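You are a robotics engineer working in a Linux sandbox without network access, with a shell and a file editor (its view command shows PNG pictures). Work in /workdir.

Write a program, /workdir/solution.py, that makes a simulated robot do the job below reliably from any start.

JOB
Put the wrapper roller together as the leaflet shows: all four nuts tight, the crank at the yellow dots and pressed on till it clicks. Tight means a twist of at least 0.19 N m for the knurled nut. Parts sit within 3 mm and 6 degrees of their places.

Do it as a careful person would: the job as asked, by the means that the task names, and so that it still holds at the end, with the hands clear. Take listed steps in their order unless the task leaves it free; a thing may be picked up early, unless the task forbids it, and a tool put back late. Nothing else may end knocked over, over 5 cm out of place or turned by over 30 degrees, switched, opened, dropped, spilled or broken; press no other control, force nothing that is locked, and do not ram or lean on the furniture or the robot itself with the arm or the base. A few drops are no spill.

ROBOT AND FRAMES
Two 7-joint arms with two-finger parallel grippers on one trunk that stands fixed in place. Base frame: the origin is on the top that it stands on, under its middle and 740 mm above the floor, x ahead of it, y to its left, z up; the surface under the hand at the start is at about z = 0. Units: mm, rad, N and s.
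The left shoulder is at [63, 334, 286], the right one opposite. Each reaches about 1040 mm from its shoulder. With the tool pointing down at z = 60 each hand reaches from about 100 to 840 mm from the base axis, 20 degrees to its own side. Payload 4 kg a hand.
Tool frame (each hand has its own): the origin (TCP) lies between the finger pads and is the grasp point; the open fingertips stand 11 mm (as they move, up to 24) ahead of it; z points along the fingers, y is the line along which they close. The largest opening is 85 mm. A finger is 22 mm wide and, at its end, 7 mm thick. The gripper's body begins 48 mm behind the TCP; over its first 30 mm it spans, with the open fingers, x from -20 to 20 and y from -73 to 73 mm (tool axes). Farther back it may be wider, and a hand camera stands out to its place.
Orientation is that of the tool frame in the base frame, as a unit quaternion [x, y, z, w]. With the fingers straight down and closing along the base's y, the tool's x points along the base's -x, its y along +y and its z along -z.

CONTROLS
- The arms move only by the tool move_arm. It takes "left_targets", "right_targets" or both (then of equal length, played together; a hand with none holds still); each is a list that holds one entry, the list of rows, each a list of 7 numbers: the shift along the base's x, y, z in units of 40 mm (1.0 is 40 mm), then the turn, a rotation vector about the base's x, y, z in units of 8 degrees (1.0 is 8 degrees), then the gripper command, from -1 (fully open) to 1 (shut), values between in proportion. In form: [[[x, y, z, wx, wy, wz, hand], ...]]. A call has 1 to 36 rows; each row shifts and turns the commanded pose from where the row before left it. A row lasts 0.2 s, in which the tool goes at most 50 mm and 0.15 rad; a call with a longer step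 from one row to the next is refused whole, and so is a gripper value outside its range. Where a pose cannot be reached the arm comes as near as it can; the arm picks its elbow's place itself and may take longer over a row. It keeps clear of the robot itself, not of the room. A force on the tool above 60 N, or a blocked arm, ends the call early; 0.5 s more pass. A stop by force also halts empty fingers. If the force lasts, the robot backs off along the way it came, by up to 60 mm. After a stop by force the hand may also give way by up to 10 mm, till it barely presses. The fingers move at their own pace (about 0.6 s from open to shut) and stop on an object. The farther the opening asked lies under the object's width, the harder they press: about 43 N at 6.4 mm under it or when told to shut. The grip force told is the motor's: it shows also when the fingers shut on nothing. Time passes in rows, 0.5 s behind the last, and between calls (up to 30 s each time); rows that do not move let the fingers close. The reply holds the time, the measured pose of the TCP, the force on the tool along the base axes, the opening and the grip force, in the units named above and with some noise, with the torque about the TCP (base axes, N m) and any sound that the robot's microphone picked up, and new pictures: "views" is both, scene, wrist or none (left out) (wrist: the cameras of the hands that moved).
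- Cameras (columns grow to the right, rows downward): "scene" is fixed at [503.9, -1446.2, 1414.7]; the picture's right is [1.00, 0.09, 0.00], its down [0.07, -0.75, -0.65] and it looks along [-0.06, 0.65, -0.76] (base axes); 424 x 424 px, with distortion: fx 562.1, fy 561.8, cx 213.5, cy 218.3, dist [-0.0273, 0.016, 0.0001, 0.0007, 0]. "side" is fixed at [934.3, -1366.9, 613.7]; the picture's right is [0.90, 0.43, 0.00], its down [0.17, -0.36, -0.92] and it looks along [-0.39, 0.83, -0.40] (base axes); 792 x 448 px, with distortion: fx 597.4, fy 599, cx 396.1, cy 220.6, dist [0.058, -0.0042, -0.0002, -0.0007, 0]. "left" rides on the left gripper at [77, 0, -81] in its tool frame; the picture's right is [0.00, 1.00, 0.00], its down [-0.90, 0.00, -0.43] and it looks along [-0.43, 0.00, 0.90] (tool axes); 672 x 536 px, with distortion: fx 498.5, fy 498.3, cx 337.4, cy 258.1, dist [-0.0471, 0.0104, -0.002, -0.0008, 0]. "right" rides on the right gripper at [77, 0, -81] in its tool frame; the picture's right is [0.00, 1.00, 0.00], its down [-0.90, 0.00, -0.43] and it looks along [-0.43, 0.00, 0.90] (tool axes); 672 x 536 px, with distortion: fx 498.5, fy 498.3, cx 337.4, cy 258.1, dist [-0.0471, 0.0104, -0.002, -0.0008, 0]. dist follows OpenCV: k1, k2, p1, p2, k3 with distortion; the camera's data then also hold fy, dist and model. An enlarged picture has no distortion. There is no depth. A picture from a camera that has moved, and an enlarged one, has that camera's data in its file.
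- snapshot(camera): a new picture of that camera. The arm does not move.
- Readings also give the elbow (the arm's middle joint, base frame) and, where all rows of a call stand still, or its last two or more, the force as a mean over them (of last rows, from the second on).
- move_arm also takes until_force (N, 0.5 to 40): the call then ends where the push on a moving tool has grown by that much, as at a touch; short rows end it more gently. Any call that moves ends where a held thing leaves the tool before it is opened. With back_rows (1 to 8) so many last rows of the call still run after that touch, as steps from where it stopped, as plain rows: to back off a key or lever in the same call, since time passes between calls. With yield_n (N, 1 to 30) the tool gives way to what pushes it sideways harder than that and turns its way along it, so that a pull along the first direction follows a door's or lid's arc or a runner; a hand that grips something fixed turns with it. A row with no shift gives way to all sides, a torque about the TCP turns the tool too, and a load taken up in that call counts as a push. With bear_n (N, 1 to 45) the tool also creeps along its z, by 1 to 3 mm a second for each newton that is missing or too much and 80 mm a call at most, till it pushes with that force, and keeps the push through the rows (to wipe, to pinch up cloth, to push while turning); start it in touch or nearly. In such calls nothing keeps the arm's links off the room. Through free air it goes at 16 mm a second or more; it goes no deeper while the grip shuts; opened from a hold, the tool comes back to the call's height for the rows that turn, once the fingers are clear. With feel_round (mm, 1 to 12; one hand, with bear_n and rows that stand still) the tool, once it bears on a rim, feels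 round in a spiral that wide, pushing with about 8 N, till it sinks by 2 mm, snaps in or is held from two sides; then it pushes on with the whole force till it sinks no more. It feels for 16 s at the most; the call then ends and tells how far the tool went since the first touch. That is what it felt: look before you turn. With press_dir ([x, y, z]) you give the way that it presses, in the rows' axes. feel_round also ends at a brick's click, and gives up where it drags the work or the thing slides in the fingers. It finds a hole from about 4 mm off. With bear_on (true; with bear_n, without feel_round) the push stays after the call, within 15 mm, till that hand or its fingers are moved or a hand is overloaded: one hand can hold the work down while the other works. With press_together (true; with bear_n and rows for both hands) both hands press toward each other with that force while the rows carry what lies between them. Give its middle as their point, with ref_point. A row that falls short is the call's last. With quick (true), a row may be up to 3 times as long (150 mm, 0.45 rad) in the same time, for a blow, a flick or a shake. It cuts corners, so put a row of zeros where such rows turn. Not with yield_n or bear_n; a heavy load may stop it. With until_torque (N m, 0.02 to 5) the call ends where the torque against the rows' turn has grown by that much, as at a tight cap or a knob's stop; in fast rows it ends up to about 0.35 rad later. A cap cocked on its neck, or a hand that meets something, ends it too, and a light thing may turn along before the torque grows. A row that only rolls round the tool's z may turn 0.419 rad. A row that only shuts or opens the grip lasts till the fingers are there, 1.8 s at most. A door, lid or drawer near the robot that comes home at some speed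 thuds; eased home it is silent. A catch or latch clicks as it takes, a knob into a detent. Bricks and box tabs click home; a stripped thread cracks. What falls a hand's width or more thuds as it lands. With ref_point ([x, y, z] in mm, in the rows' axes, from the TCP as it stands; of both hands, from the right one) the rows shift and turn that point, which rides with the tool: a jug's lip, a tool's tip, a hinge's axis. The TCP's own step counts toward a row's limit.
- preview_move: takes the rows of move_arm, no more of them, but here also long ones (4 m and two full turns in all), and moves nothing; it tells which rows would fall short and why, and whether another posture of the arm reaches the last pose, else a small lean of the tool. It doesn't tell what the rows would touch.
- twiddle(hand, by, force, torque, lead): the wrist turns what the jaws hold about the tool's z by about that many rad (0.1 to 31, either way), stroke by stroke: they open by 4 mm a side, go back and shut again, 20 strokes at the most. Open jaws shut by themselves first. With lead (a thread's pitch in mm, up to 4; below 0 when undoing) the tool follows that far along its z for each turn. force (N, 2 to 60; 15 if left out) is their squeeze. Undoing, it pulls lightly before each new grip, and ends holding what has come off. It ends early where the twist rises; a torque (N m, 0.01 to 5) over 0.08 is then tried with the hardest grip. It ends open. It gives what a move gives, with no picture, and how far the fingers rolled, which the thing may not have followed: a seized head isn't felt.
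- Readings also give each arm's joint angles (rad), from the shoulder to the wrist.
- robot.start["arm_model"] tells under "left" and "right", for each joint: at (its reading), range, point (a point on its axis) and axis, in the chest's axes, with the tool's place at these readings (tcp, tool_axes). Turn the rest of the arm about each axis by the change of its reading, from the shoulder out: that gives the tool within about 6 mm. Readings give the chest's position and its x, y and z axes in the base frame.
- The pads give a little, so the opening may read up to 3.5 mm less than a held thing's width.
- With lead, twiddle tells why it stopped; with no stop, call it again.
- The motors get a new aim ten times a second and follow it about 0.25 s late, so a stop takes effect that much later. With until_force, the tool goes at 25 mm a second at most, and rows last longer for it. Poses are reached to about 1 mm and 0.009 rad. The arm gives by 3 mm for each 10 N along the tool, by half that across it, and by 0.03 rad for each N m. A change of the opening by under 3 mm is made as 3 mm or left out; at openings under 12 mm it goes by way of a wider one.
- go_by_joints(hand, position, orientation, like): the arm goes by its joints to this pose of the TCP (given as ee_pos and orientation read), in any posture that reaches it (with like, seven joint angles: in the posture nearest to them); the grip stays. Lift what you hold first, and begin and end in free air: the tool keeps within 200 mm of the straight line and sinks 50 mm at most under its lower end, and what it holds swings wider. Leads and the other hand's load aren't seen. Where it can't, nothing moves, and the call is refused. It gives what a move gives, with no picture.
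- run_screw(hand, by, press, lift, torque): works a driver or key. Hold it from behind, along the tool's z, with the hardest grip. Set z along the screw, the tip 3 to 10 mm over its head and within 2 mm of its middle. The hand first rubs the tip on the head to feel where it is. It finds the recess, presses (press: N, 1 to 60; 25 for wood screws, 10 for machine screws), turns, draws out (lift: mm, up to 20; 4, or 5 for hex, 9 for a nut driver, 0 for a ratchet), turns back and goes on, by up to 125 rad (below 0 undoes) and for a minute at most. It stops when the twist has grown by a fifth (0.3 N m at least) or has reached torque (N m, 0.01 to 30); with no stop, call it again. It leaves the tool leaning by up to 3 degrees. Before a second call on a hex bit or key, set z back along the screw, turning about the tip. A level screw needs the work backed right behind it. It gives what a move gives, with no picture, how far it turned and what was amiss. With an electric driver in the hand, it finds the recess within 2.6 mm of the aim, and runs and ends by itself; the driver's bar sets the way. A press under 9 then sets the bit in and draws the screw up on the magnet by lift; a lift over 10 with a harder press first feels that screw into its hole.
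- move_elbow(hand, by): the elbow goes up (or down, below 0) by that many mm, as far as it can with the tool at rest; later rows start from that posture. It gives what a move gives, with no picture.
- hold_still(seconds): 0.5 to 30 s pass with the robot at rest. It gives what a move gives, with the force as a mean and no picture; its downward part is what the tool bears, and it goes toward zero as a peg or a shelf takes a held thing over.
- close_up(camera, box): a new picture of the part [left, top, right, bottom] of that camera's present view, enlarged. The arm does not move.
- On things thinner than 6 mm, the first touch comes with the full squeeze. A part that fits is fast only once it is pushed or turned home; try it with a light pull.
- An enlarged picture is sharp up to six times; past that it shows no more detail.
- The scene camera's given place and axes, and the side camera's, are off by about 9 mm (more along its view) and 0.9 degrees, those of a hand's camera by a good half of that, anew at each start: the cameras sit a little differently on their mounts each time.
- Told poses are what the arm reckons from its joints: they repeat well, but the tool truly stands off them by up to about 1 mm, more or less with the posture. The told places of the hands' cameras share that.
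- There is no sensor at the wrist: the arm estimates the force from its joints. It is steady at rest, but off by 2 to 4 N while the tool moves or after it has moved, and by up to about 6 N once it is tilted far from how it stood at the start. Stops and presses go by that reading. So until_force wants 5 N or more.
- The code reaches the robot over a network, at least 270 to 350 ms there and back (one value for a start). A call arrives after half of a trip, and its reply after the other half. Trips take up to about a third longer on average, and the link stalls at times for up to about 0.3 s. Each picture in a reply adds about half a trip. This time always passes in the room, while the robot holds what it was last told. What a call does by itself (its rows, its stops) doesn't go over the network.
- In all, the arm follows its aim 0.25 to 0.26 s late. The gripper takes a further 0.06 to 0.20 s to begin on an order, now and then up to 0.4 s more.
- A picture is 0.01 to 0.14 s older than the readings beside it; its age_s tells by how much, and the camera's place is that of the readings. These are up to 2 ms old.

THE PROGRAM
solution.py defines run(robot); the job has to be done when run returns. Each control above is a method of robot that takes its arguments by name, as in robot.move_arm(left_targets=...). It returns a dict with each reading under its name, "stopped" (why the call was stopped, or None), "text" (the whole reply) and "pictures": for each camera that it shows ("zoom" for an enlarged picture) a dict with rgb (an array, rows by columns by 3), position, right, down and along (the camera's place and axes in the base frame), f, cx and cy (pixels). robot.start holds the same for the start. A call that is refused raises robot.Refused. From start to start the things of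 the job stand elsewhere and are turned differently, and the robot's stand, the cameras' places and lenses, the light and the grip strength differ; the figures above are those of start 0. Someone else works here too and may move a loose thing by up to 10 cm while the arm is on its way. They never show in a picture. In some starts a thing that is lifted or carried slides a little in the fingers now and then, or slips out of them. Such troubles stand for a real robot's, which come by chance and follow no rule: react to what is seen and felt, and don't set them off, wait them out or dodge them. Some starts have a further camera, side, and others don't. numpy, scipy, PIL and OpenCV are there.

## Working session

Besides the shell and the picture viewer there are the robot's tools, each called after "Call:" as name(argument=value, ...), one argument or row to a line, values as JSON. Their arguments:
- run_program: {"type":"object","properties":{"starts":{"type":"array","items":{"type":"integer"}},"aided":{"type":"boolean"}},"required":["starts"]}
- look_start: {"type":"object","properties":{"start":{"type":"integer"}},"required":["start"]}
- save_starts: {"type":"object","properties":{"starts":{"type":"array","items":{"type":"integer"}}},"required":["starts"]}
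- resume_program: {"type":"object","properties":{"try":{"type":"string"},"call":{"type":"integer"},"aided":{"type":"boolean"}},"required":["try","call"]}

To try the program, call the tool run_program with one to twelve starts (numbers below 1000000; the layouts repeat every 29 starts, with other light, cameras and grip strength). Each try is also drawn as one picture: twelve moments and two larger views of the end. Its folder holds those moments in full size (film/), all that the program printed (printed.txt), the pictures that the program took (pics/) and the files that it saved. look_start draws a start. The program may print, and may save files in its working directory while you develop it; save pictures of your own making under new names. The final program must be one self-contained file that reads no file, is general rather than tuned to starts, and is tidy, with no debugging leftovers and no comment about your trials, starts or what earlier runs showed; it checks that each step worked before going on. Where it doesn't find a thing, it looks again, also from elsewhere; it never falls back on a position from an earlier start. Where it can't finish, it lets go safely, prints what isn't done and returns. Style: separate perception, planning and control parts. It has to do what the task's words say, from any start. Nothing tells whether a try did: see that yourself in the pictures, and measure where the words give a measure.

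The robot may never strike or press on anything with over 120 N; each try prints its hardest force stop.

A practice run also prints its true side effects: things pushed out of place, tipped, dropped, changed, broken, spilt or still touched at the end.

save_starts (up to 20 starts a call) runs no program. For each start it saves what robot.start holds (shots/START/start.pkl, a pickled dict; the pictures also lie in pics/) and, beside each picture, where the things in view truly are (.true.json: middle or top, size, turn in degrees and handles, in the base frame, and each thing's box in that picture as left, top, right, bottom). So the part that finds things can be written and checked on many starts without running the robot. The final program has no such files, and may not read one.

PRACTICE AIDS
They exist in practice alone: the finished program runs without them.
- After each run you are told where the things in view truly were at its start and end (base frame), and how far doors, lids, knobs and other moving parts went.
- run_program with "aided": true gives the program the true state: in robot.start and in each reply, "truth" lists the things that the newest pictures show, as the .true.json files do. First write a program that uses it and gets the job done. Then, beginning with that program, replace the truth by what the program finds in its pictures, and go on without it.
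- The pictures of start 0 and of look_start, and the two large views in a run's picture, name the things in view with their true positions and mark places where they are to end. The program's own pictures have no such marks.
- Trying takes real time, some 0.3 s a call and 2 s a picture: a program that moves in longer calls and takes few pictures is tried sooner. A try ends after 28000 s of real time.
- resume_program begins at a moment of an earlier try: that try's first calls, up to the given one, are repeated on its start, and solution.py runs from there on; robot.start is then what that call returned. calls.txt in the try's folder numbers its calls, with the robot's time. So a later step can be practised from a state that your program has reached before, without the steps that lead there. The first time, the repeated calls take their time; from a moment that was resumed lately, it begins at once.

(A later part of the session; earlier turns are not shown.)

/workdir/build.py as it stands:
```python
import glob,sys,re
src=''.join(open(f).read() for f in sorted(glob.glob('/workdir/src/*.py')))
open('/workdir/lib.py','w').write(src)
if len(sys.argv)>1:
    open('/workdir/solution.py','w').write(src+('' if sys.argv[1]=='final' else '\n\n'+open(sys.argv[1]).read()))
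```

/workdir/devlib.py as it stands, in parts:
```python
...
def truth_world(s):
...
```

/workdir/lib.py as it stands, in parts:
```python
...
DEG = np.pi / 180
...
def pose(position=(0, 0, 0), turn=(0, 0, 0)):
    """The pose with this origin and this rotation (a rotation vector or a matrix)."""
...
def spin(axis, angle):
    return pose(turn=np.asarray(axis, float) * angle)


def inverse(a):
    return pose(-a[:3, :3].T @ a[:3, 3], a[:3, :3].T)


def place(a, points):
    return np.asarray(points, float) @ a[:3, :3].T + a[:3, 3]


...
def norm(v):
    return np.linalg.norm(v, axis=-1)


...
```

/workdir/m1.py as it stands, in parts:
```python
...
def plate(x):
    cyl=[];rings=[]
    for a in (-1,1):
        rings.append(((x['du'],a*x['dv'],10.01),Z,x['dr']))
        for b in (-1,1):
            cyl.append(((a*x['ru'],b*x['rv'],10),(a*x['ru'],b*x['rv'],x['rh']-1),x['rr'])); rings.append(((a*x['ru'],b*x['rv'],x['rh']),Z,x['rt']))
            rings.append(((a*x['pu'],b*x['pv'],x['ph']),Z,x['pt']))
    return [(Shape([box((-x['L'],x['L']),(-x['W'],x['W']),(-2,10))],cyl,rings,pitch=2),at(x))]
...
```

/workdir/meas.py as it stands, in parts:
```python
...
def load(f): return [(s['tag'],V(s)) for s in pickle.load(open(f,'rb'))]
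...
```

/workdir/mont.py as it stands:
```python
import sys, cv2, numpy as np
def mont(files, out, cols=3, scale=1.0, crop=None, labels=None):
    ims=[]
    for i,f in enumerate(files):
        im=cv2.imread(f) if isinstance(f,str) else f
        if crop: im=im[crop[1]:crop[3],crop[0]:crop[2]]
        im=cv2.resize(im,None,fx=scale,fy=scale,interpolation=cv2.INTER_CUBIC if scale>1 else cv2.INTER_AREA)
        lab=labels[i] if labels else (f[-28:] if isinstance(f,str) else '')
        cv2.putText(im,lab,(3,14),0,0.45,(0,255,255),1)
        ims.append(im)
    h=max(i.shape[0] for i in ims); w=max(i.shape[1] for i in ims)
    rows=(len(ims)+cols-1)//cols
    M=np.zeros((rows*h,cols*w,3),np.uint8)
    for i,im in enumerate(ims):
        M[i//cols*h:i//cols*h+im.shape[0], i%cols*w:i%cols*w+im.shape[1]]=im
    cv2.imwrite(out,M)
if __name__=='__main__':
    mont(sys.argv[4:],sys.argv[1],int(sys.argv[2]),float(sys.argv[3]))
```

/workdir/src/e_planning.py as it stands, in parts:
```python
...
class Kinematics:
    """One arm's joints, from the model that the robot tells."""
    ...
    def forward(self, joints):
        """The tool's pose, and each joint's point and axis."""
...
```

```bash
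cd /workdir; for s in 46 49; do echo "== $s"; grep -E "BENCH|LOST|SETBACK|fallen|TRUTH|put down|RELAY|elbow|hop|stopped|preview|HEARD" runs/031_start$s/log.txt | cut -c1-150 | uniq | head -64; done
```

```text
== 46
   elbow 34.66 [ 0.47  0.87  1.    0.72 -0.36  1.65 -1.2 ] [ 0.31  0.79  0.44  0.71  0.07  1.62 -1.4 ] [-0.2  0.4  0.4] None
   hop False False
   preview right hand would fall short: row 12, 13, 14, 15, 16, 17, 18, 19 (row 12: the arm would meet the robot's body; short by 24.0 mm and 0.07 rad
   preview right hand would fall short: row 12, 13, 14, 15, 16, 17, 18 (row 12: the arm would meet the robot's body; short by 80.0 mm and 0.07 rad; an
   hop True False
   preview right hand would fall short: row 12, 13, 14, 15, 16, 17, 18, 19 (row 12: the arm would meet the robot's body; short by 24.0 mm and 0.07 rad
   preview right hand would fall short: row 12, 13, 14, 15, 16, 17, 18 (row 12: the arm would meet the robot's body; short by 80.0 mm and 0.07 rad; an
   preview right hand would fall short: row 12, 13, 14, 15, 16, 17, 18, 19, 20 (row 12: the arm would meet the robot's body; short by 24.0 mm and 0.07
   preview right hand would fall short: row 12, 13, 14, 15, 16, 17, 18, 19 (row 12: the arm would meet the robot's body; short by 92.0 mm and 0.087 ra
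   hop True False
   preview right hand would fall short: row 12, 13, 14, 15, 16, 17, 18, 19, 20 (row 12: the arm would meet the robot's body; short by 24.0 mm and 0.07
   preview right hand would fall short: row 12, 13, 14, 15, 16, 17, 18, 19 (row 12: the arm would meet the robot's body; short by 92.0 mm and 0.087 ra
   preview right hand would fall short: row 16, 17 (row 16: the arm would meet the robot's body; short by 78.0 mm and 0.227 rad; another posture of th
   preview right hand would fall short: row 13, 14 (row 13: the arm would meet the robot's body; short by 89.0 mm and 0.297 rad; another posture of th
   preview right hand would fall short: row 6, 7, 8, 9, 10, 11, 12, 13, 14, 15, 16, 17, 18 (row 6: joint 6, 7 at its end (1 is at the shoulder); short
   preview right hand would fall short: row 7, 8, 9, 10, 11, 12, 13, 14 (row 7: the arm would meet the robot's body; short by 71.0 mm and 0.035 rad; a
   preview right hand would fall short: row 12, 13, 14 (row 12: the arm would meet the robot's body; short by 12.0 mm and 0.052 rad; another posture o
   preview right hand would fall short: row 15, 16, 17 (row 15: the arm would meet the robot's body; short by 11.0 mm and 0.035 rad; another posture o
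   hop True False
   preview right hand would fall short: row 16, 17 (row 16: the arm would meet the robot's body; short by 78.0 mm and 0.227 rad; another posture of th
   preview right hand would fall short: row 13, 14 (row 13: the arm would meet the robot's body; short by 89.0 mm and 0.297 rad; another posture of th
   preview right hand would fall short: row 6, 7, 8, 9, 10, 11, 12, 13, 14, 15, 16, 17, 18 (row 6: joint 6, 7 at its end (1 is at the shoulder); short
   preview right hand would fall short: row 7, 8, 9, 10, 11, 12, 13, 14 (row 7: the arm would meet the robot's body; short by 71.0 mm and 0.035 rad; a
   preview right hand would fall short: row 12, 13, 14 (row 12: the arm would meet the robot's body; short by 12.0 mm and 0.052 rad; another posture o
   preview right hand would fall short: row 15, 16, 17 (row 15: the arm would meet the robot's body; short by 11.0 mm and 0.035 rad; another posture o
   preview right hand would fall short: row 13, 14, 15 (row 13: the arm would meet the robot's body; short by 94.0 mm and 0.332 rad; another posture o
   preview right hand would fall short: row 6, 7, 8, 9, 10, 11, 12, 13, 14, 15 (row 6: the arm would meet the robot's body; short by 10.0 mm and 0.0 r
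   preview right hand would fall short: row 15, 16, 17, 18 (row 15: the arm would meet the robot's body; short by 46.0 mm and 0.14 rad; another postur
   preview right hand would fall short: row 12, 13, 14, 15 (row 12: the arm would meet the robot's body; short by 21.0 mm and 0.07 rad; another postur
   preview right hand would fall short: row 4, 5, 6, 7, 8, 9, 10, 11, 12, 13, 14, 15, 16, 17, 18 (row 4: joint 6, 7 at its end (1 is at the shoulder);
   preview right hand would fall short: row 7, 8, 9, 10, 11, 12, 13, 14, 15 (row 7: the arm would meet the robot's body; short by 60.0 mm and 0.035 ra
   hop True False
   preview right hand would fall short: row 13, 14, 15 (row 13: the arm would meet the robot's body; short by 94.0 mm and 0.332 rad; another posture o
   preview right hand would fall short: row 6, 7, 8, 9, 10, 11, 12, 13, 14, 15 (row 6: the arm would meet the robot's body; short by 10.0 mm and 0.0 r
   preview right hand would fall short: row 15, 16, 17, 18 (row 15: the arm would meet the robot's body; short by 46.0 mm and 0.14 rad; another postur
   preview right hand would fall short: row 12, 13, 14, 15 (row 12: the arm would meet the robot's body; short by 21.0 mm and 0.07 rad; another postur
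   preview right hand would fall short: row 4, 5, 6, 7, 8, 9, 10, 11, 12, 13, 14, 15, 16, 17, 18 (row 4: joint 6, 7 at its end (1 is at the shoulder);
   preview right hand would fall short: row 7, 8, 9, 10, 11, 12, 13, 14, 15 (row 7: the arm would meet the robot's body; short by 60.0 mm and 0.035 ra
BENCH 0 ramp call 118
   elbow 85.83 [ 0.67  0.96 -1.16  1.35  0.65  1.59  1.85] [ 0.99  0.7  -0.38  1.37  0.14  1.41  2.28] [ 0.  -0.1 -0.4] None
  fallen ramp 0.92 [200.62  51.86  30.03] [-0.  0.  1.]
  TRUTH [[201.0, 51.0, 29.0], [541.0, -290.0, 29.0]]
BENCH NOT FOUND
   elbow 39.41 [ 0.62  0.79  1.05  0.94 -0.31  1.82 -1.87] [ 0.41  0.68  0.44  0.93  0.05  1.78 -2.12] [-0.1  0.1  0.2] None
  fallen ramp 0.89 [ 540.8  -288.47   30.13] [-0.   -0.01  1.  ]
BENCH DONE ramp
BENCH 1 block call 188
   HEARD thud
  fallen block 0.72 [ 522.85 -454.43   17.7 ] [-0. -1.  0.]
  TRUTH [[523.0, -456.0, 17.0], [98.0, -6.0, 17.0], [569.0, -446.0, 17.0], [363.0, -407.0, 17.0]]
  RELAY w 33.0 to [0. 0. 1.] tip 39.0
  put down block [ 473.36 -521.98   16.5 ] [0. 0. 1.] False [ 1.33 -3.    0.33]
LOST the block was left to tip over
   preview right hand would fall short: row 1, 2 (row 1: joint 6 at its end (1 is at the shoulder); short by 103.0 mm and 0.017 rad; another posture o
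   preview right hand would fall short: row 1 (row 1: joint 6 at its end (1 is at the shoulder); short by 103.0 mm and 0.017 rad; another posture of t
   preview right hand would fall short: row 1, 2, 3, 4, 5, 6, 7, 8, 9, 10, 11 (row 1: joint 6 at its end (1 is at the shoulder); short by 103.0 mm and
   hop True False
   preview right hand would fall short: row 1, 2 (row 1: joint 6 at its end (1 is at the shoulder); short by 103.0 mm and 0.017 rad; another posture o
   preview right hand would fall short: row 1 (row 1: joint 6 at its end (1 is at the shoulder); short by 103.0 mm and 0.017 rad; another posture of t
   preview right hand would fall short: row 1, 2, 3, 4, 5, 6, 7, 8, 9, 10, 11 (row 1: joint 6 at its end (1 is at the shoulder); short by 103.0 mm and
   preview right hand would fall short: row 1 (row 1: joint 6 at its end (1 is at the shoulder); short by 103.0 mm and 0.017 rad; another posture of t
   preview right hand would fall short: row 1, 2 (row 1: joint 6 at its end (1 is at the shoulder); short by 103.0 mm and 0.017 rad; another posture o
   preview right hand would fall short: row 1 (row 1: joint 6 at its end (1 is at the shoulder); short by 103.0 mm and 0.017 rad; another posture of t
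   preview right hand would fall short: row 1, 2, 3 (row 1: joint 6 at its end (1 is at the shoulder); short by 103.0 mm and 0.017 rad; another postur
== 49
   elbow 96.82 [ 0.61  0.97 -1.44  0.97  0.61  1.9   1.77] [ 0.92  0.65 -0.33  0.99 -0.09  1.78  2.28] [ 0.2 -0.4  0.2] None
   elbow 34.62 [ 0.2   0.91  1.07  0.68 -0.4   1.84 -1.59] [ 0.08  0.83  0.56  0.67 -0.03  1.8  -1.76] [ 0.   0.1 -0.1] None
BENCH 0 nut call 69
   elbow 70.88 [-1.36  0.86 -1.04  1.62  0.58  1.16  0.81] [-0.9   0.61 -0.18  1.64 -0.06  1.02  1.38] [-0.1 -0.1 -0.3] None
   HEARD thud
  fallen nut 0.91 [ 503.75 -539.54    7.45] [ 0.03 -0.06  1.  ]
  TRUTH [[258.0, -146.0, 7.0], [198.0, -105.0, 7.0], [504.0, -540.0, 7.0], [646.0, -469.0, 7.0]]
BENCH DONE nut
BENCH 1 ramp call 99
   elbow 44.01 [ 1.06  0.94 -0.75  1.35  0.79  1.77  1.21] [ 1.37  0.81 -0.12  1.36  0.46  1.56  1.5 ] [-0.1  0.   0.7] None
  fallen ramp 0.93 [239.05  27.6   29.7 ] [-0. -0.  1.]
  TRUTH [[240.0, 28.0, 29.0], [558.0, -320.0, 29.0]]
BENCH DONE ramp
BENCH 2 crank call 128
   elbow 35.16 [ 0.58  0.55  1.12  1.63 -0.34  1.33 -1.86] [ 0.24  0.41  0.54  1.61 -0.06  1.27 -2.15] [ 0.3 -0.1  0. ] None
  fallen crank 0.35 [ 604.7  -400.34   40.49] [-0.35  0.08  0.93]
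  fallen crank 0.65 [ 622.63 -417.23   10.05] [-0.01 -1.   -0.01]
  TRUTH []
BENCH DONE crank
BENCH 3 frame call 170
  fallen frame 0.85 [ 443.79 -342.88   18.34] [ 0.99 -0.1   0.13]
  TRUTH [[194.0, -300.0, 44.0], [444.0, -343.0, 19.0]]
  RELAY w 22.0 to [1. 0. 0.] tip 0.0
   stopped stopped in row 8 (right hand): the force on the tool changed by as much as was asked; the commanded pose now lies on the row's line, as far
LOST the fingers missed the frame
  fallen frame 0.84 [ 444.12 -343.01   18.42] [-0.99  0.08  0.12]
  TRUTH [[194.0, -300.0, 44.0], [444.0, -343.0, 19.0]]
  RELAY w 22.0 to [-1.  0.  0.] tip 0.0
   stopped stopped in row 7 (right hand): the force on the tool changed by as much as was asked; the commanded pose now lies on the row's line, as far
  put down frame [ 459.36 -410.23    9.  ] [-1.  0.  0.] True [0.25 0.39 1.01]
  fallen frame 0.8 [ 459.62 -410.23    9.19] [-1. -0. -0.]
  TRUTH [[194.0, -300.0, 44.0], [460.0, -410.0, 9.0]]
  RELAY w 28.5 to [0. 0. 1.] tip 0.0
   preview right hand would fall short: row 5, 6 (row 5: joint 6 at its end (1 is at the shoulder); short by 10.0 mm and 0.105 rad; another posture of
   preview right hand would fall short: row 5, 6 (row 5: joint 6 at its end (1 is at the shoulder); short by 13.0 mm and 0.087 rad; another posture of
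   preview right hand would fall short: row 5, 6 (row 5: joint 6 at its end (1 is at the shoulder); short by 9.0 mm and 0.122 rad; another posture of 
   preview right hand would fall short: row 5, 6 (row 5: joint 6 at its end (1 is at the shoulder); short by 18.0 mm and 0.052 rad; another posture of
   preview right hand would fall short: row 8, 9, 10, 11, 12 (row 8: joint 6, 7 at its end (1 is at the shoulder); short by 9.0 mm and 0.471 rad; anot
   preview right hand would fall short: row 8, 9, 10, 11, 12 (row 8: joint 6, 7 at its end (1 is at the shoulder); short by 11.0 mm and 0.401 rad; ano
   hop True False
   preview right hand would fall short: row 5, 6 (row 5: joint 6 at its end (1 is at the shoulder); short by 10.0 mm and 0.105 rad; another posture of
   preview right hand would fall short: row 5, 6 (row 5: joint 6 at its end (1 is at the shoulder); short by 13.0 mm and 0.087 rad; another posture of
   preview right hand would fall short: row 5, 6 (row 5: joint 6 at its end (1 is at the shoulder); short by 9.0 mm and 0.122 rad; another posture of 
   preview right hand would fall short: row 5, 6 (row 5: joint 6 at its end (1 is at the shoulder); short by 18.0 mm and 0.052 rad; another posture of
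   preview right hand would fall short: row 8, 9, 10, 11, 12 (row 8: joint 6, 7 at its end (1 is at the shoulder); short by 9.0 mm and 0.471 rad; anot
   preview right hand would fall short: row 8, 9, 10, 11, 12 (row 8: joint 6, 7 at its end (1 is at the shoulder); short by 11.0 mm and 0.401 rad; ano
SETBACK there is no way to the frame
  RELAY w 28.5 to [0. 0. 1.] tip 0.0
   elbow 156.57 [-1.79  1.26 -1.1   2.34  0.22  0.02  1.46] [-1.76  1.21 -1.03  2.34 -1.09  0.08  2.76] [-2.3  4.2 -0.3] None
   stopped stopped in row 7 (right hand): the force on the tool changed by as much as was asked; the commanded pose now lies on the row's line, as far
  put down frame [ 459.36 -410.23   44.25] [0. 0. 1.] False [-2.21  3.33  0.67]
LOST the frame was left to tip over
  fallen frame 0.87 [ 456.9  -407.54   44.6 ] [-0. -0.  1.]
  TRUTH [[194.0, -300.0, 44.0], [457.0, -407.0, 44.0]]
BENCH DONE frame
BENCH 4 ramp call 318
  fallen ramp 0.92 [ 559.34 -262.58   29.24] [ 0.   -0.01  1.  ]
  TRUTH [[240.0, 28.0, 29.0], [560.0, -262.0, 29.0]]
BENCH DONE ramp
BENCH 5 pressure roller call 349
```

```bash
cd /workdir; export OMP_NUM_THREADS=1; python3 build.py; timeout 100 python3 -c "
from devlib import *
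st=pickle.load(open('shots/0/start.pkl','rb')); K=Kinematics(st,'right')
print(K.at);print(K.limits.T);print(K.points);print(K.axes);print(K.upper_arm,K.forearm,K.hand_length,K.spans)
L=Kinematics(st,'left'); print(L.limits.T, L.axes[0]); t,p,a=L.forward(np.r_[0.8,-0.3,0,0.9,0,0.9,0]); print(t[:3,3],p)
t,p,a=K.forward(np.r_[-0.3,-0.3,0,0.9,0,0.9,0]); print(t[:3,3],p)
t,p,a=K.forward(np.r_[0,0.5,0,1.5,0,np.pi-2,0]); print(t,p)
print(sorted(set(tuple(np.round(place(spin(Z,45*DEG),truth_world(s)[1].plate.pose[:3,3])[:2])) for s in range(29))))
import collections
allp=np.array([b.centre for s in range(29) for b in truth_world(s)[1].loose]); r=allp[:,:2]-K.shoulder[:2]; be=np.arctan2(r[:,1],r[:,0]); print(np.percentile(be,[0,1,5,50,95,99,100]),np.percentile(norm(r),[0,1,5,50,95,99,100]))
q=np.array([place(inverse(truth_world(s)[1].plate.pose),b.centre) for s in range(29) for b in truth_world(s)[1].loose]); print(np.percentile(q,[0,1,5,50,95,99,100],axis=0).T)
q=place(spin(Z,45*DEG),allp); print(np.percentile(q,[0,1,5,50,95,99,100],axis=0).T); print(place(spin(Z,45*DEG),K.shoulder),place(spin(Z,45*DEG),L.shoulder))
"
```

```text
[-0.15  0.51  0.55  1.44 -0.27  1.27 -2.41]
[[-3.05 -2.2  -3.05  0.03 -3.05 -2.04 -3.05]
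 [ 3.05  2.2   3.05  2.53  3.05  2.04  3.05]]
[[  59.97 -329.99  157.4 ]
 [  59.17 -335.29  285.7 ]
 [ 159.47 -356.77  469.5 ]
 [ 264.37 -367.05  651.7 ]
 [ 417.1  -494.42  589.  ]
 [ 493.01 -561.6   558.  ]
 [ 493.11 -561.4   390.5 ]]
[[ 0.    0.    1.  ]
 [ 0.15  0.99  0.  ]
 [-0.48  0.07 -0.87]
 [ 0.58  0.77 -0.26]
 [-0.71  0.63  0.29]
 [ 0.66  0.75  0.  ]
 [-0.   -0.    1.  ]]
420.80195071402795 314.49453668559147 309.50008077543697 [np.float64(243.2440747483866), np.float64(735.1868177787073)]
[[-3.05 -2.2  -3.05  0.03 -3.05 -2.04 -3.05]
 [ 3.05  2.2   3.05  2.53  3.05  2.04  3.05]] [ 0.  0. -1.]
[311.08  69.51 969.04] [[ 59.83 330.01 157.4 ]
 [ 63.64 333.74 285.7 ]
 [ 24.92 382.85 486.77]
 [-22.99 422.99 687.71]
 [ 54.44 334.07 859.69]
 [ 96.05 291.04 947.14]
 [212.32 171.18 958.95]]
[ 406.06 -435.51  969.11] [[  59.97 -329.99  157.4 ]
 [  58.38 -335.11  285.7 ]
 [  -2.9  -322.82  486.69]
 [ -60.48 -298.4   687.68]
 [  53.85 -327.05  859.7 ]
 [ 111.03 -344.56  947.22]
 [ 270.73 -393.69  959.03]]
[[   1.      0.      0.    547.59]
 [   0.     -1.      0.   -328.49]
 [   0.     -0.     -1.    214.7 ]
 [   0.      0.      0.      1.  ]] [[  59.97 -329.99  157.4 ]
 [  59.96 -335.35  285.7 ]
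 [ 160.83 -341.68  470.34]
 [ 261.66 -335.32  655.  ]
 [ 451.17 -328.89  568.26]
 [ 547.59 -328.71  524.2 ]
 [ 547.55 -328.5   356.7 ]]
[(np.float64(325.0), np.float64(80.0)), (np.float64(375.0), np.float64(30.0)), (np.float64(375.0), np.float64(80.0)), (np.float64(425.0), np.float64(30.0)), (np.float64(425.0), np.float64(80.0)), (np.float64(475.0), np.float64(30.0)), (np.float64(475.0), np.float64(80.0)), (np.float64(525.0), np.float64(-20.0)), (np.float64(525.0), np.float64(30.0)), (np.float64(525.0), np.float64(80.0)), (np.float64(575.0), np.float64(-20.0))]
[-1.63 -0.95 -0.7   0.14  1.45  1.69  2.25] [ 88.29  98.8  123.9  407.01 602.3  704.46 795.48]
[[-469.85 -409.74 -329.54    1.59  333.43  363.    391.71]
 [-265.97 -244.74 -191.93   -9.29  206.88  270.87  324.47]
 [   6.      6.      6.     16.5    44.25   44.25   44.25]]
[[ -56.57   58.12  121.62  459.66  787.72  855.46  882.47]
 [-265.17 -239.28 -164.05   52.33  282.93  336.16  404.47]
 [   6.      6.      6.     16.5    44.25   44.25   44.25]]
[ 275.74 -190.93  285.7 ] [-191.04  275.66  285.7 ]
```

View /workdir/start0/pics/000_side.png

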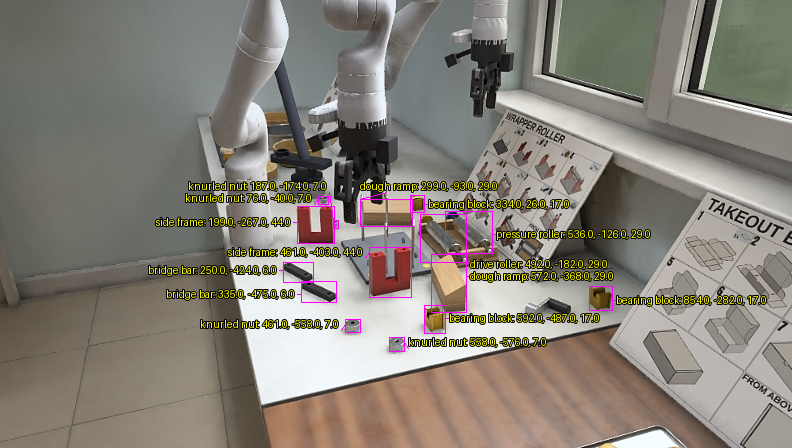

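```bash
cd /workdir; grep -n -E "BENCH|CHECK" runs/031_start46/log.txt | head -12; awk '$1>=228 && $1<=330' runs/031_start46/trace.txt | cut -c1-170 | head -24; sed -n '225,250p' runs/031_start46/calls.txt | cut -c1-150; grep -m2 "short by 103" runs/031_start46/log.txt
```

```text
55:== CHECKPOINT 0 call 118 t 174.2 real 103
56:BENCH 0 ramp call 118
69:BENCH NOT FOUND
75:BENCH DONE ramp
76:BENCH 1 block call 188
89:== CHECKPOINT e239 call 239 t 402.6 real 217
990:BENCH NOT FOUND
2017:BENCH FAIL missing block
2018:BENCH 2 bar call 1983
2033:== CHECKPOINT e1996 call 1996 t 1037.0 real 672
2034:BENCH DONE bar
2035:BENCH 3 nut call 1996
228 move_arm 381.9 [523.3, -456.6, 38.5] [-0.309, 0.749, -0.056, 1.724, 0.054, 0.67, 0.56] 32.8 43.7 [-0.5, -0.7, 0.5] None
229 move_arm 383.1 [525.3, -459.8, 45.6] [-0.304, 0.742, -0.049, 1.705, 0.056, 0.702, 0.552] 32.8 43.8 [-0.3, -0.2, -1.7] None
230 move_arm 384.3 [524.4, -459.7, 67.0] [-0.307, 0.702, -0.052, 1.696, 0.052, 0.75, 0.553] 32.8 44.4 [0.4, -1.5, -1.6] None
232 move_arm 391.0 [497.1, -563.9, 62.4] [-0.709, 1.398, -0.154, 0.513, -0.211, 2.051, -2.021] 32.8 44.5 [0.8, 0.8, -0.6] None
233 hold_still 392.4 [497.1, -563.7, 62.1] [-0.709, 1.398, -0.152, 0.513, -0.213, 2.049, -2.019] 32.8 44.4 [0.7, 0.9, -0.5] None
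235 move_arm 395.2 [482.9, -540.7, 48.2] [-0.709, 1.326, -0.152, 0.737, -0.209, 1.899, -1.993] 32.8 44.6 [0.5, 0.5, -0.6] None
236 move_arm 397.3 [483.2, -540.2, 39.9] [-0.707, 1.342, -0.15, 0.731, -0.209, 1.89, -1.99] 32.8 44.4 [0.3, 1.6, 0.0] None
237 move_arm 398.6 [483.3, -540.4, 40.6] [-0.705, 1.34, -0.147, 0.73, -0.208, 1.892, -1.995] 43.2 0.0 [0.2, 1.1, 0.4] None
238 move_arm 401.2 [500.0, -569.8, 66.6] [-0.744, 1.408, -0.309, 0.487, -0.087, 2.051, -2.07] 43.2 0.1 [0.2, 2.0, 0.9] None
239 hold_still 402.6 [499.9, -569.7, 66.4] [-0.744, 1.407, -0.307, 0.49, -0.087, 2.049, -2.07] 43.2 0.1 [0.3, 1.7, 1.3] None
240 move_arm 403.6 [499.9, -569.7, 66.3] [-0.744, 1.407, -0.307, 0.49, -0.087, 2.049, -2.07] 43.2 0.0 [0.2, 1.7, 1.2] None
241 hold_still 404.9 [499.9, -569.7, 66.3] [-0.744, 1.407, -0.307, 0.49, -0.087, 2.049, -2.07] 43.2 0.1 [0.2, 1.6, 1.3] None
225 376.9 s move_arm
226 378.4 s move_arm
227 379.8 s move_arm
228 381.9 s move_arm
229 383.1 s move_arm
230 384.3 s move_arm
231 384.7 s preview_move
232 391.0 s move_arm
233 392.4 s hold_still
234 392.7 s snapshot
235 395.2 s move_arm
236 397.3 s move_arm
237 398.6 s move_arm
238 401.2 s move_arm
239 402.6 s hold_still
240 403.6 s move_arm
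241 404.9 s hold_still
242 405.3 s preview_move
243 405.6 s preview_move
244 406.0 s preview_move
245 406.3 s preview_move
246 406.7 s preview_move
247 407.0 s preview_move
248 407.5 s preview_move
249 407.8 s preview_move
250 408.1 s preview_move
   preview right hand would fall short: row 1, 2 (row 1: joint 6 at its end (1 is at the shoulder); short by 103.0 mm and 0.017 rad; another posture of the arm reaches the last pose)
   preview right hand would fall short: row 1, 2 (row 1: joint 6 at its end (1 is at the shoulder); short by 103.0 mm and 0.017 rad; another posture of the arm reaches the last pose)
```

```bash
cd /workdir; cat ed.py; cat t4.py; cat t9.py; grep -n "rests\|rest_tilt" src/*.py | cut -c1-170
```

```text
def sub(f,a,b):
    f='/workdir/src/'+f; s=open(f).read(); assert s.count(a)==1,(f,a,s.count(a)); open(f,'w').write(s.replace(a,b))
def cut(f,a,b,new):
    f='/workdir/src/'+f; s=open(f).read(); assert s.count(a)==1,(f,a,s.count(a)); i=s.index(a); j=s.index(b,i+1) if b else len(s); open(f,'w').write(s[:i]+new+s[j:])
from devlib import *
import sys,time
for s in map(int,sys.argv[1:]):
    K,W=truth_world(s); st=pickle.load(open(f'/workdir/shots/{s}/start.pkl','rb')); PP={'R':Planner(K,W),'L':Planner(Kinematics(st,'left'),W)}; out=[]; t0=time.time()
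    for step in STEPS:
      for rep in range(4):
        c=[b for b in W.loose if b.kind==step.kind]
        if not c: break
        done=None
        for n,P in PP.items():
            if not P.serves(step): continue
            plans=[(p[0],i,p[1]) for i,b in enumerate(c) for p in [P.direct(b,step,W.bodies(b))] if p]
            if plans:
                cost,i,g=min(plans); b=c[i]; t=b.pose@g.tool; lean=np.arccos(-t[2,2])/DEG
                if cost>1.5 or n=='L': out.append(f'{n}:{step.kind[:5]}:{cost:.1f}/{lean:.0f}/{g.opening-g.width:.0f}')
                W.loose.remove(b); W.fitted[step.name]=b.at(W.plate.pose@step.seat); done='fit'; break
            for b,pu in itertools.chain(((b,step) for b in c),((o,None) for b in c for o in PP['R'].blockers(b))):
                for m,Q in PP.items():
                    r=Q.relay(b,pu,P)
                    if r: out.append(f'RELAY{m}{n} {b.kind}/{np.arccos(-(b.pose@r[0].tool)[2,2])/DEG:.0f}'); W.loose.remove(b); W.loose.append(r[1][0]); done='relay'; break
                if done: break
            if done: break
        if not done: out.append(f'FAIL {step.name}'); W.loose.remove(c[0]); W.fitted[step.name]=c[0].at(W.plate.pose@step.seat)
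        if done!='relay': break
    print(s,f'{time.time()-t0:.0f}s',' '.join(out),flush=True)
from devlib import *
import sys,time
rng=np.random.default_rng(int(sys.argv[1])); kinds=sys.argv[2].split(',')
for kind in kinds:
  for up in PARTS[kind].rests[:6]:
    if kind=='nut' and abs(up[1])>0.1: continue
    s=int(rng.choice([0,1,2,3,4,5,6,7,9,10,11,13,20,21])); K,W=truth_world(s); P=Planner(K,W)
    i=[j for j,t in enumerate(STEPS) if t.kind==kind][-1]; step=STEPS[i]
    for t in STEPS[:i+1]:
        c=[b for b in W.loose if b.kind==t.kind]
        if c: b0=c[0]; W.loose.remove(b0)
        if t is not step: W.fitted[t.name]=Body(PARTS[t.kind].shape,W.plate.pose@t.seat,t.kind)
    while True:
        b=resting(kind,up,place(W.plate.pose,(rng.uniform(-300,300),rng.uniform(-170,200),0)),rng.uniform(0,6.3))
        if clearance(b,W.bodies())>1 and norm((b.centre-K.shoulder)[:2])>200: break
    W.loose.append(b); out=[]; t0=time.time()
    for rep in range(5):
        p=P.direct(b,step,W.bodies(b))
        if p: out.append('direct %.0f'%(np.arccos(-(b.pose@p[1].tool)[2,2])/DEG)); break
        r=P.relay(b,step,P)
        if not r:
            B=P.blockers(b); r=B and P.relay(B[0],None,P)
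            if r: out.append('blocker '+B[0].kind); W.loose.remove(B[0]); W.loose.append(r[1][0]); continue
            out.append('FAIL '+str([(o.kind,round(o.gap_to(b,60))) for o in W.bodies(b) if o.gap_to(b,60)<60])); break
        g,(put,there)=r
        out.append('relay[w%.0f lean %.0f->%.0f tip %.0f h%.1f up %s]'%(g.width,np.arccos(-(b.pose@g.tool)[2,2])/DEG,np.arccos(-(there@g.tool)[2,2])/DEG,norm(rotation_between(there,put.pose))/DEG,b.at(there).corners[:,2].min(),put.pose[2,:3].round(1)))
        W.loose.remove(b); b=put; W.loose.append(b)
    print(kind,up.round(1),s,f'{time.time()-t0:.0f}s',' '.join(out),flush=True)
src/b_models.py:109:    each of its turns, and may lie with any of its rests upward. A round part has a spindle.
src/b_models.py:117:    rests: list
src/d_finding.py:80:def find_parts(view, kind, rests, grey, known, allowed):
src/d_finding.py:93:        for up in rests:
src/d_finding.py:151:    return [spin(Z, yaw) @ upward(up) for up in [*ups, *part.rests] for yaw in np.arange(0, 360, 18) * DEG]
src/d_finding.py:206:    up = max(part.rests, key=lambda up: body.pose[2, :3] @ up)
src/e_planning.py:202:    for rest in PARTS[kind].rests:
src/e_planning.py:213:def rest_tilt(kind, up):
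src/e_planning.py:400:        part = resting(step.kind, PARTS[step.kind].rests[0], np.zeros(3), 0)
src/e_planning.py:440:        options = [(rest_tilt(body.kind, release.rest), grasp.cost + release.cost, grasp, release)
src/e_planning.py:449:        tilt = rest_tilt(body.kind, body.pose[2, :3])
src/h_job.py:51:    def notice(self, view, all_rests):
src/h_job.py:56:                rests = PARTS[kind].rests[:6 if all_rests or kind == "crank" else 1]
src/h_job.py:57:                world.loose += find_parts(view, kind, rests, self.grey, world.bodies(), world.on_bench)
src/h_job.py:59:    def survey(self, centre, radius, views=(), all_rests=False):
src/h_job.py:67:                self.notice(view, all_rests)
src/h_job.py:106:        self.survey(centre, radius, views, all_rests=True)
src/h_job.py:167:            for release in sorted(releases(held.kind, hand.grasp), key=lambda way: (rest_tilt(held.kind, way.rest), way.cost)):
```

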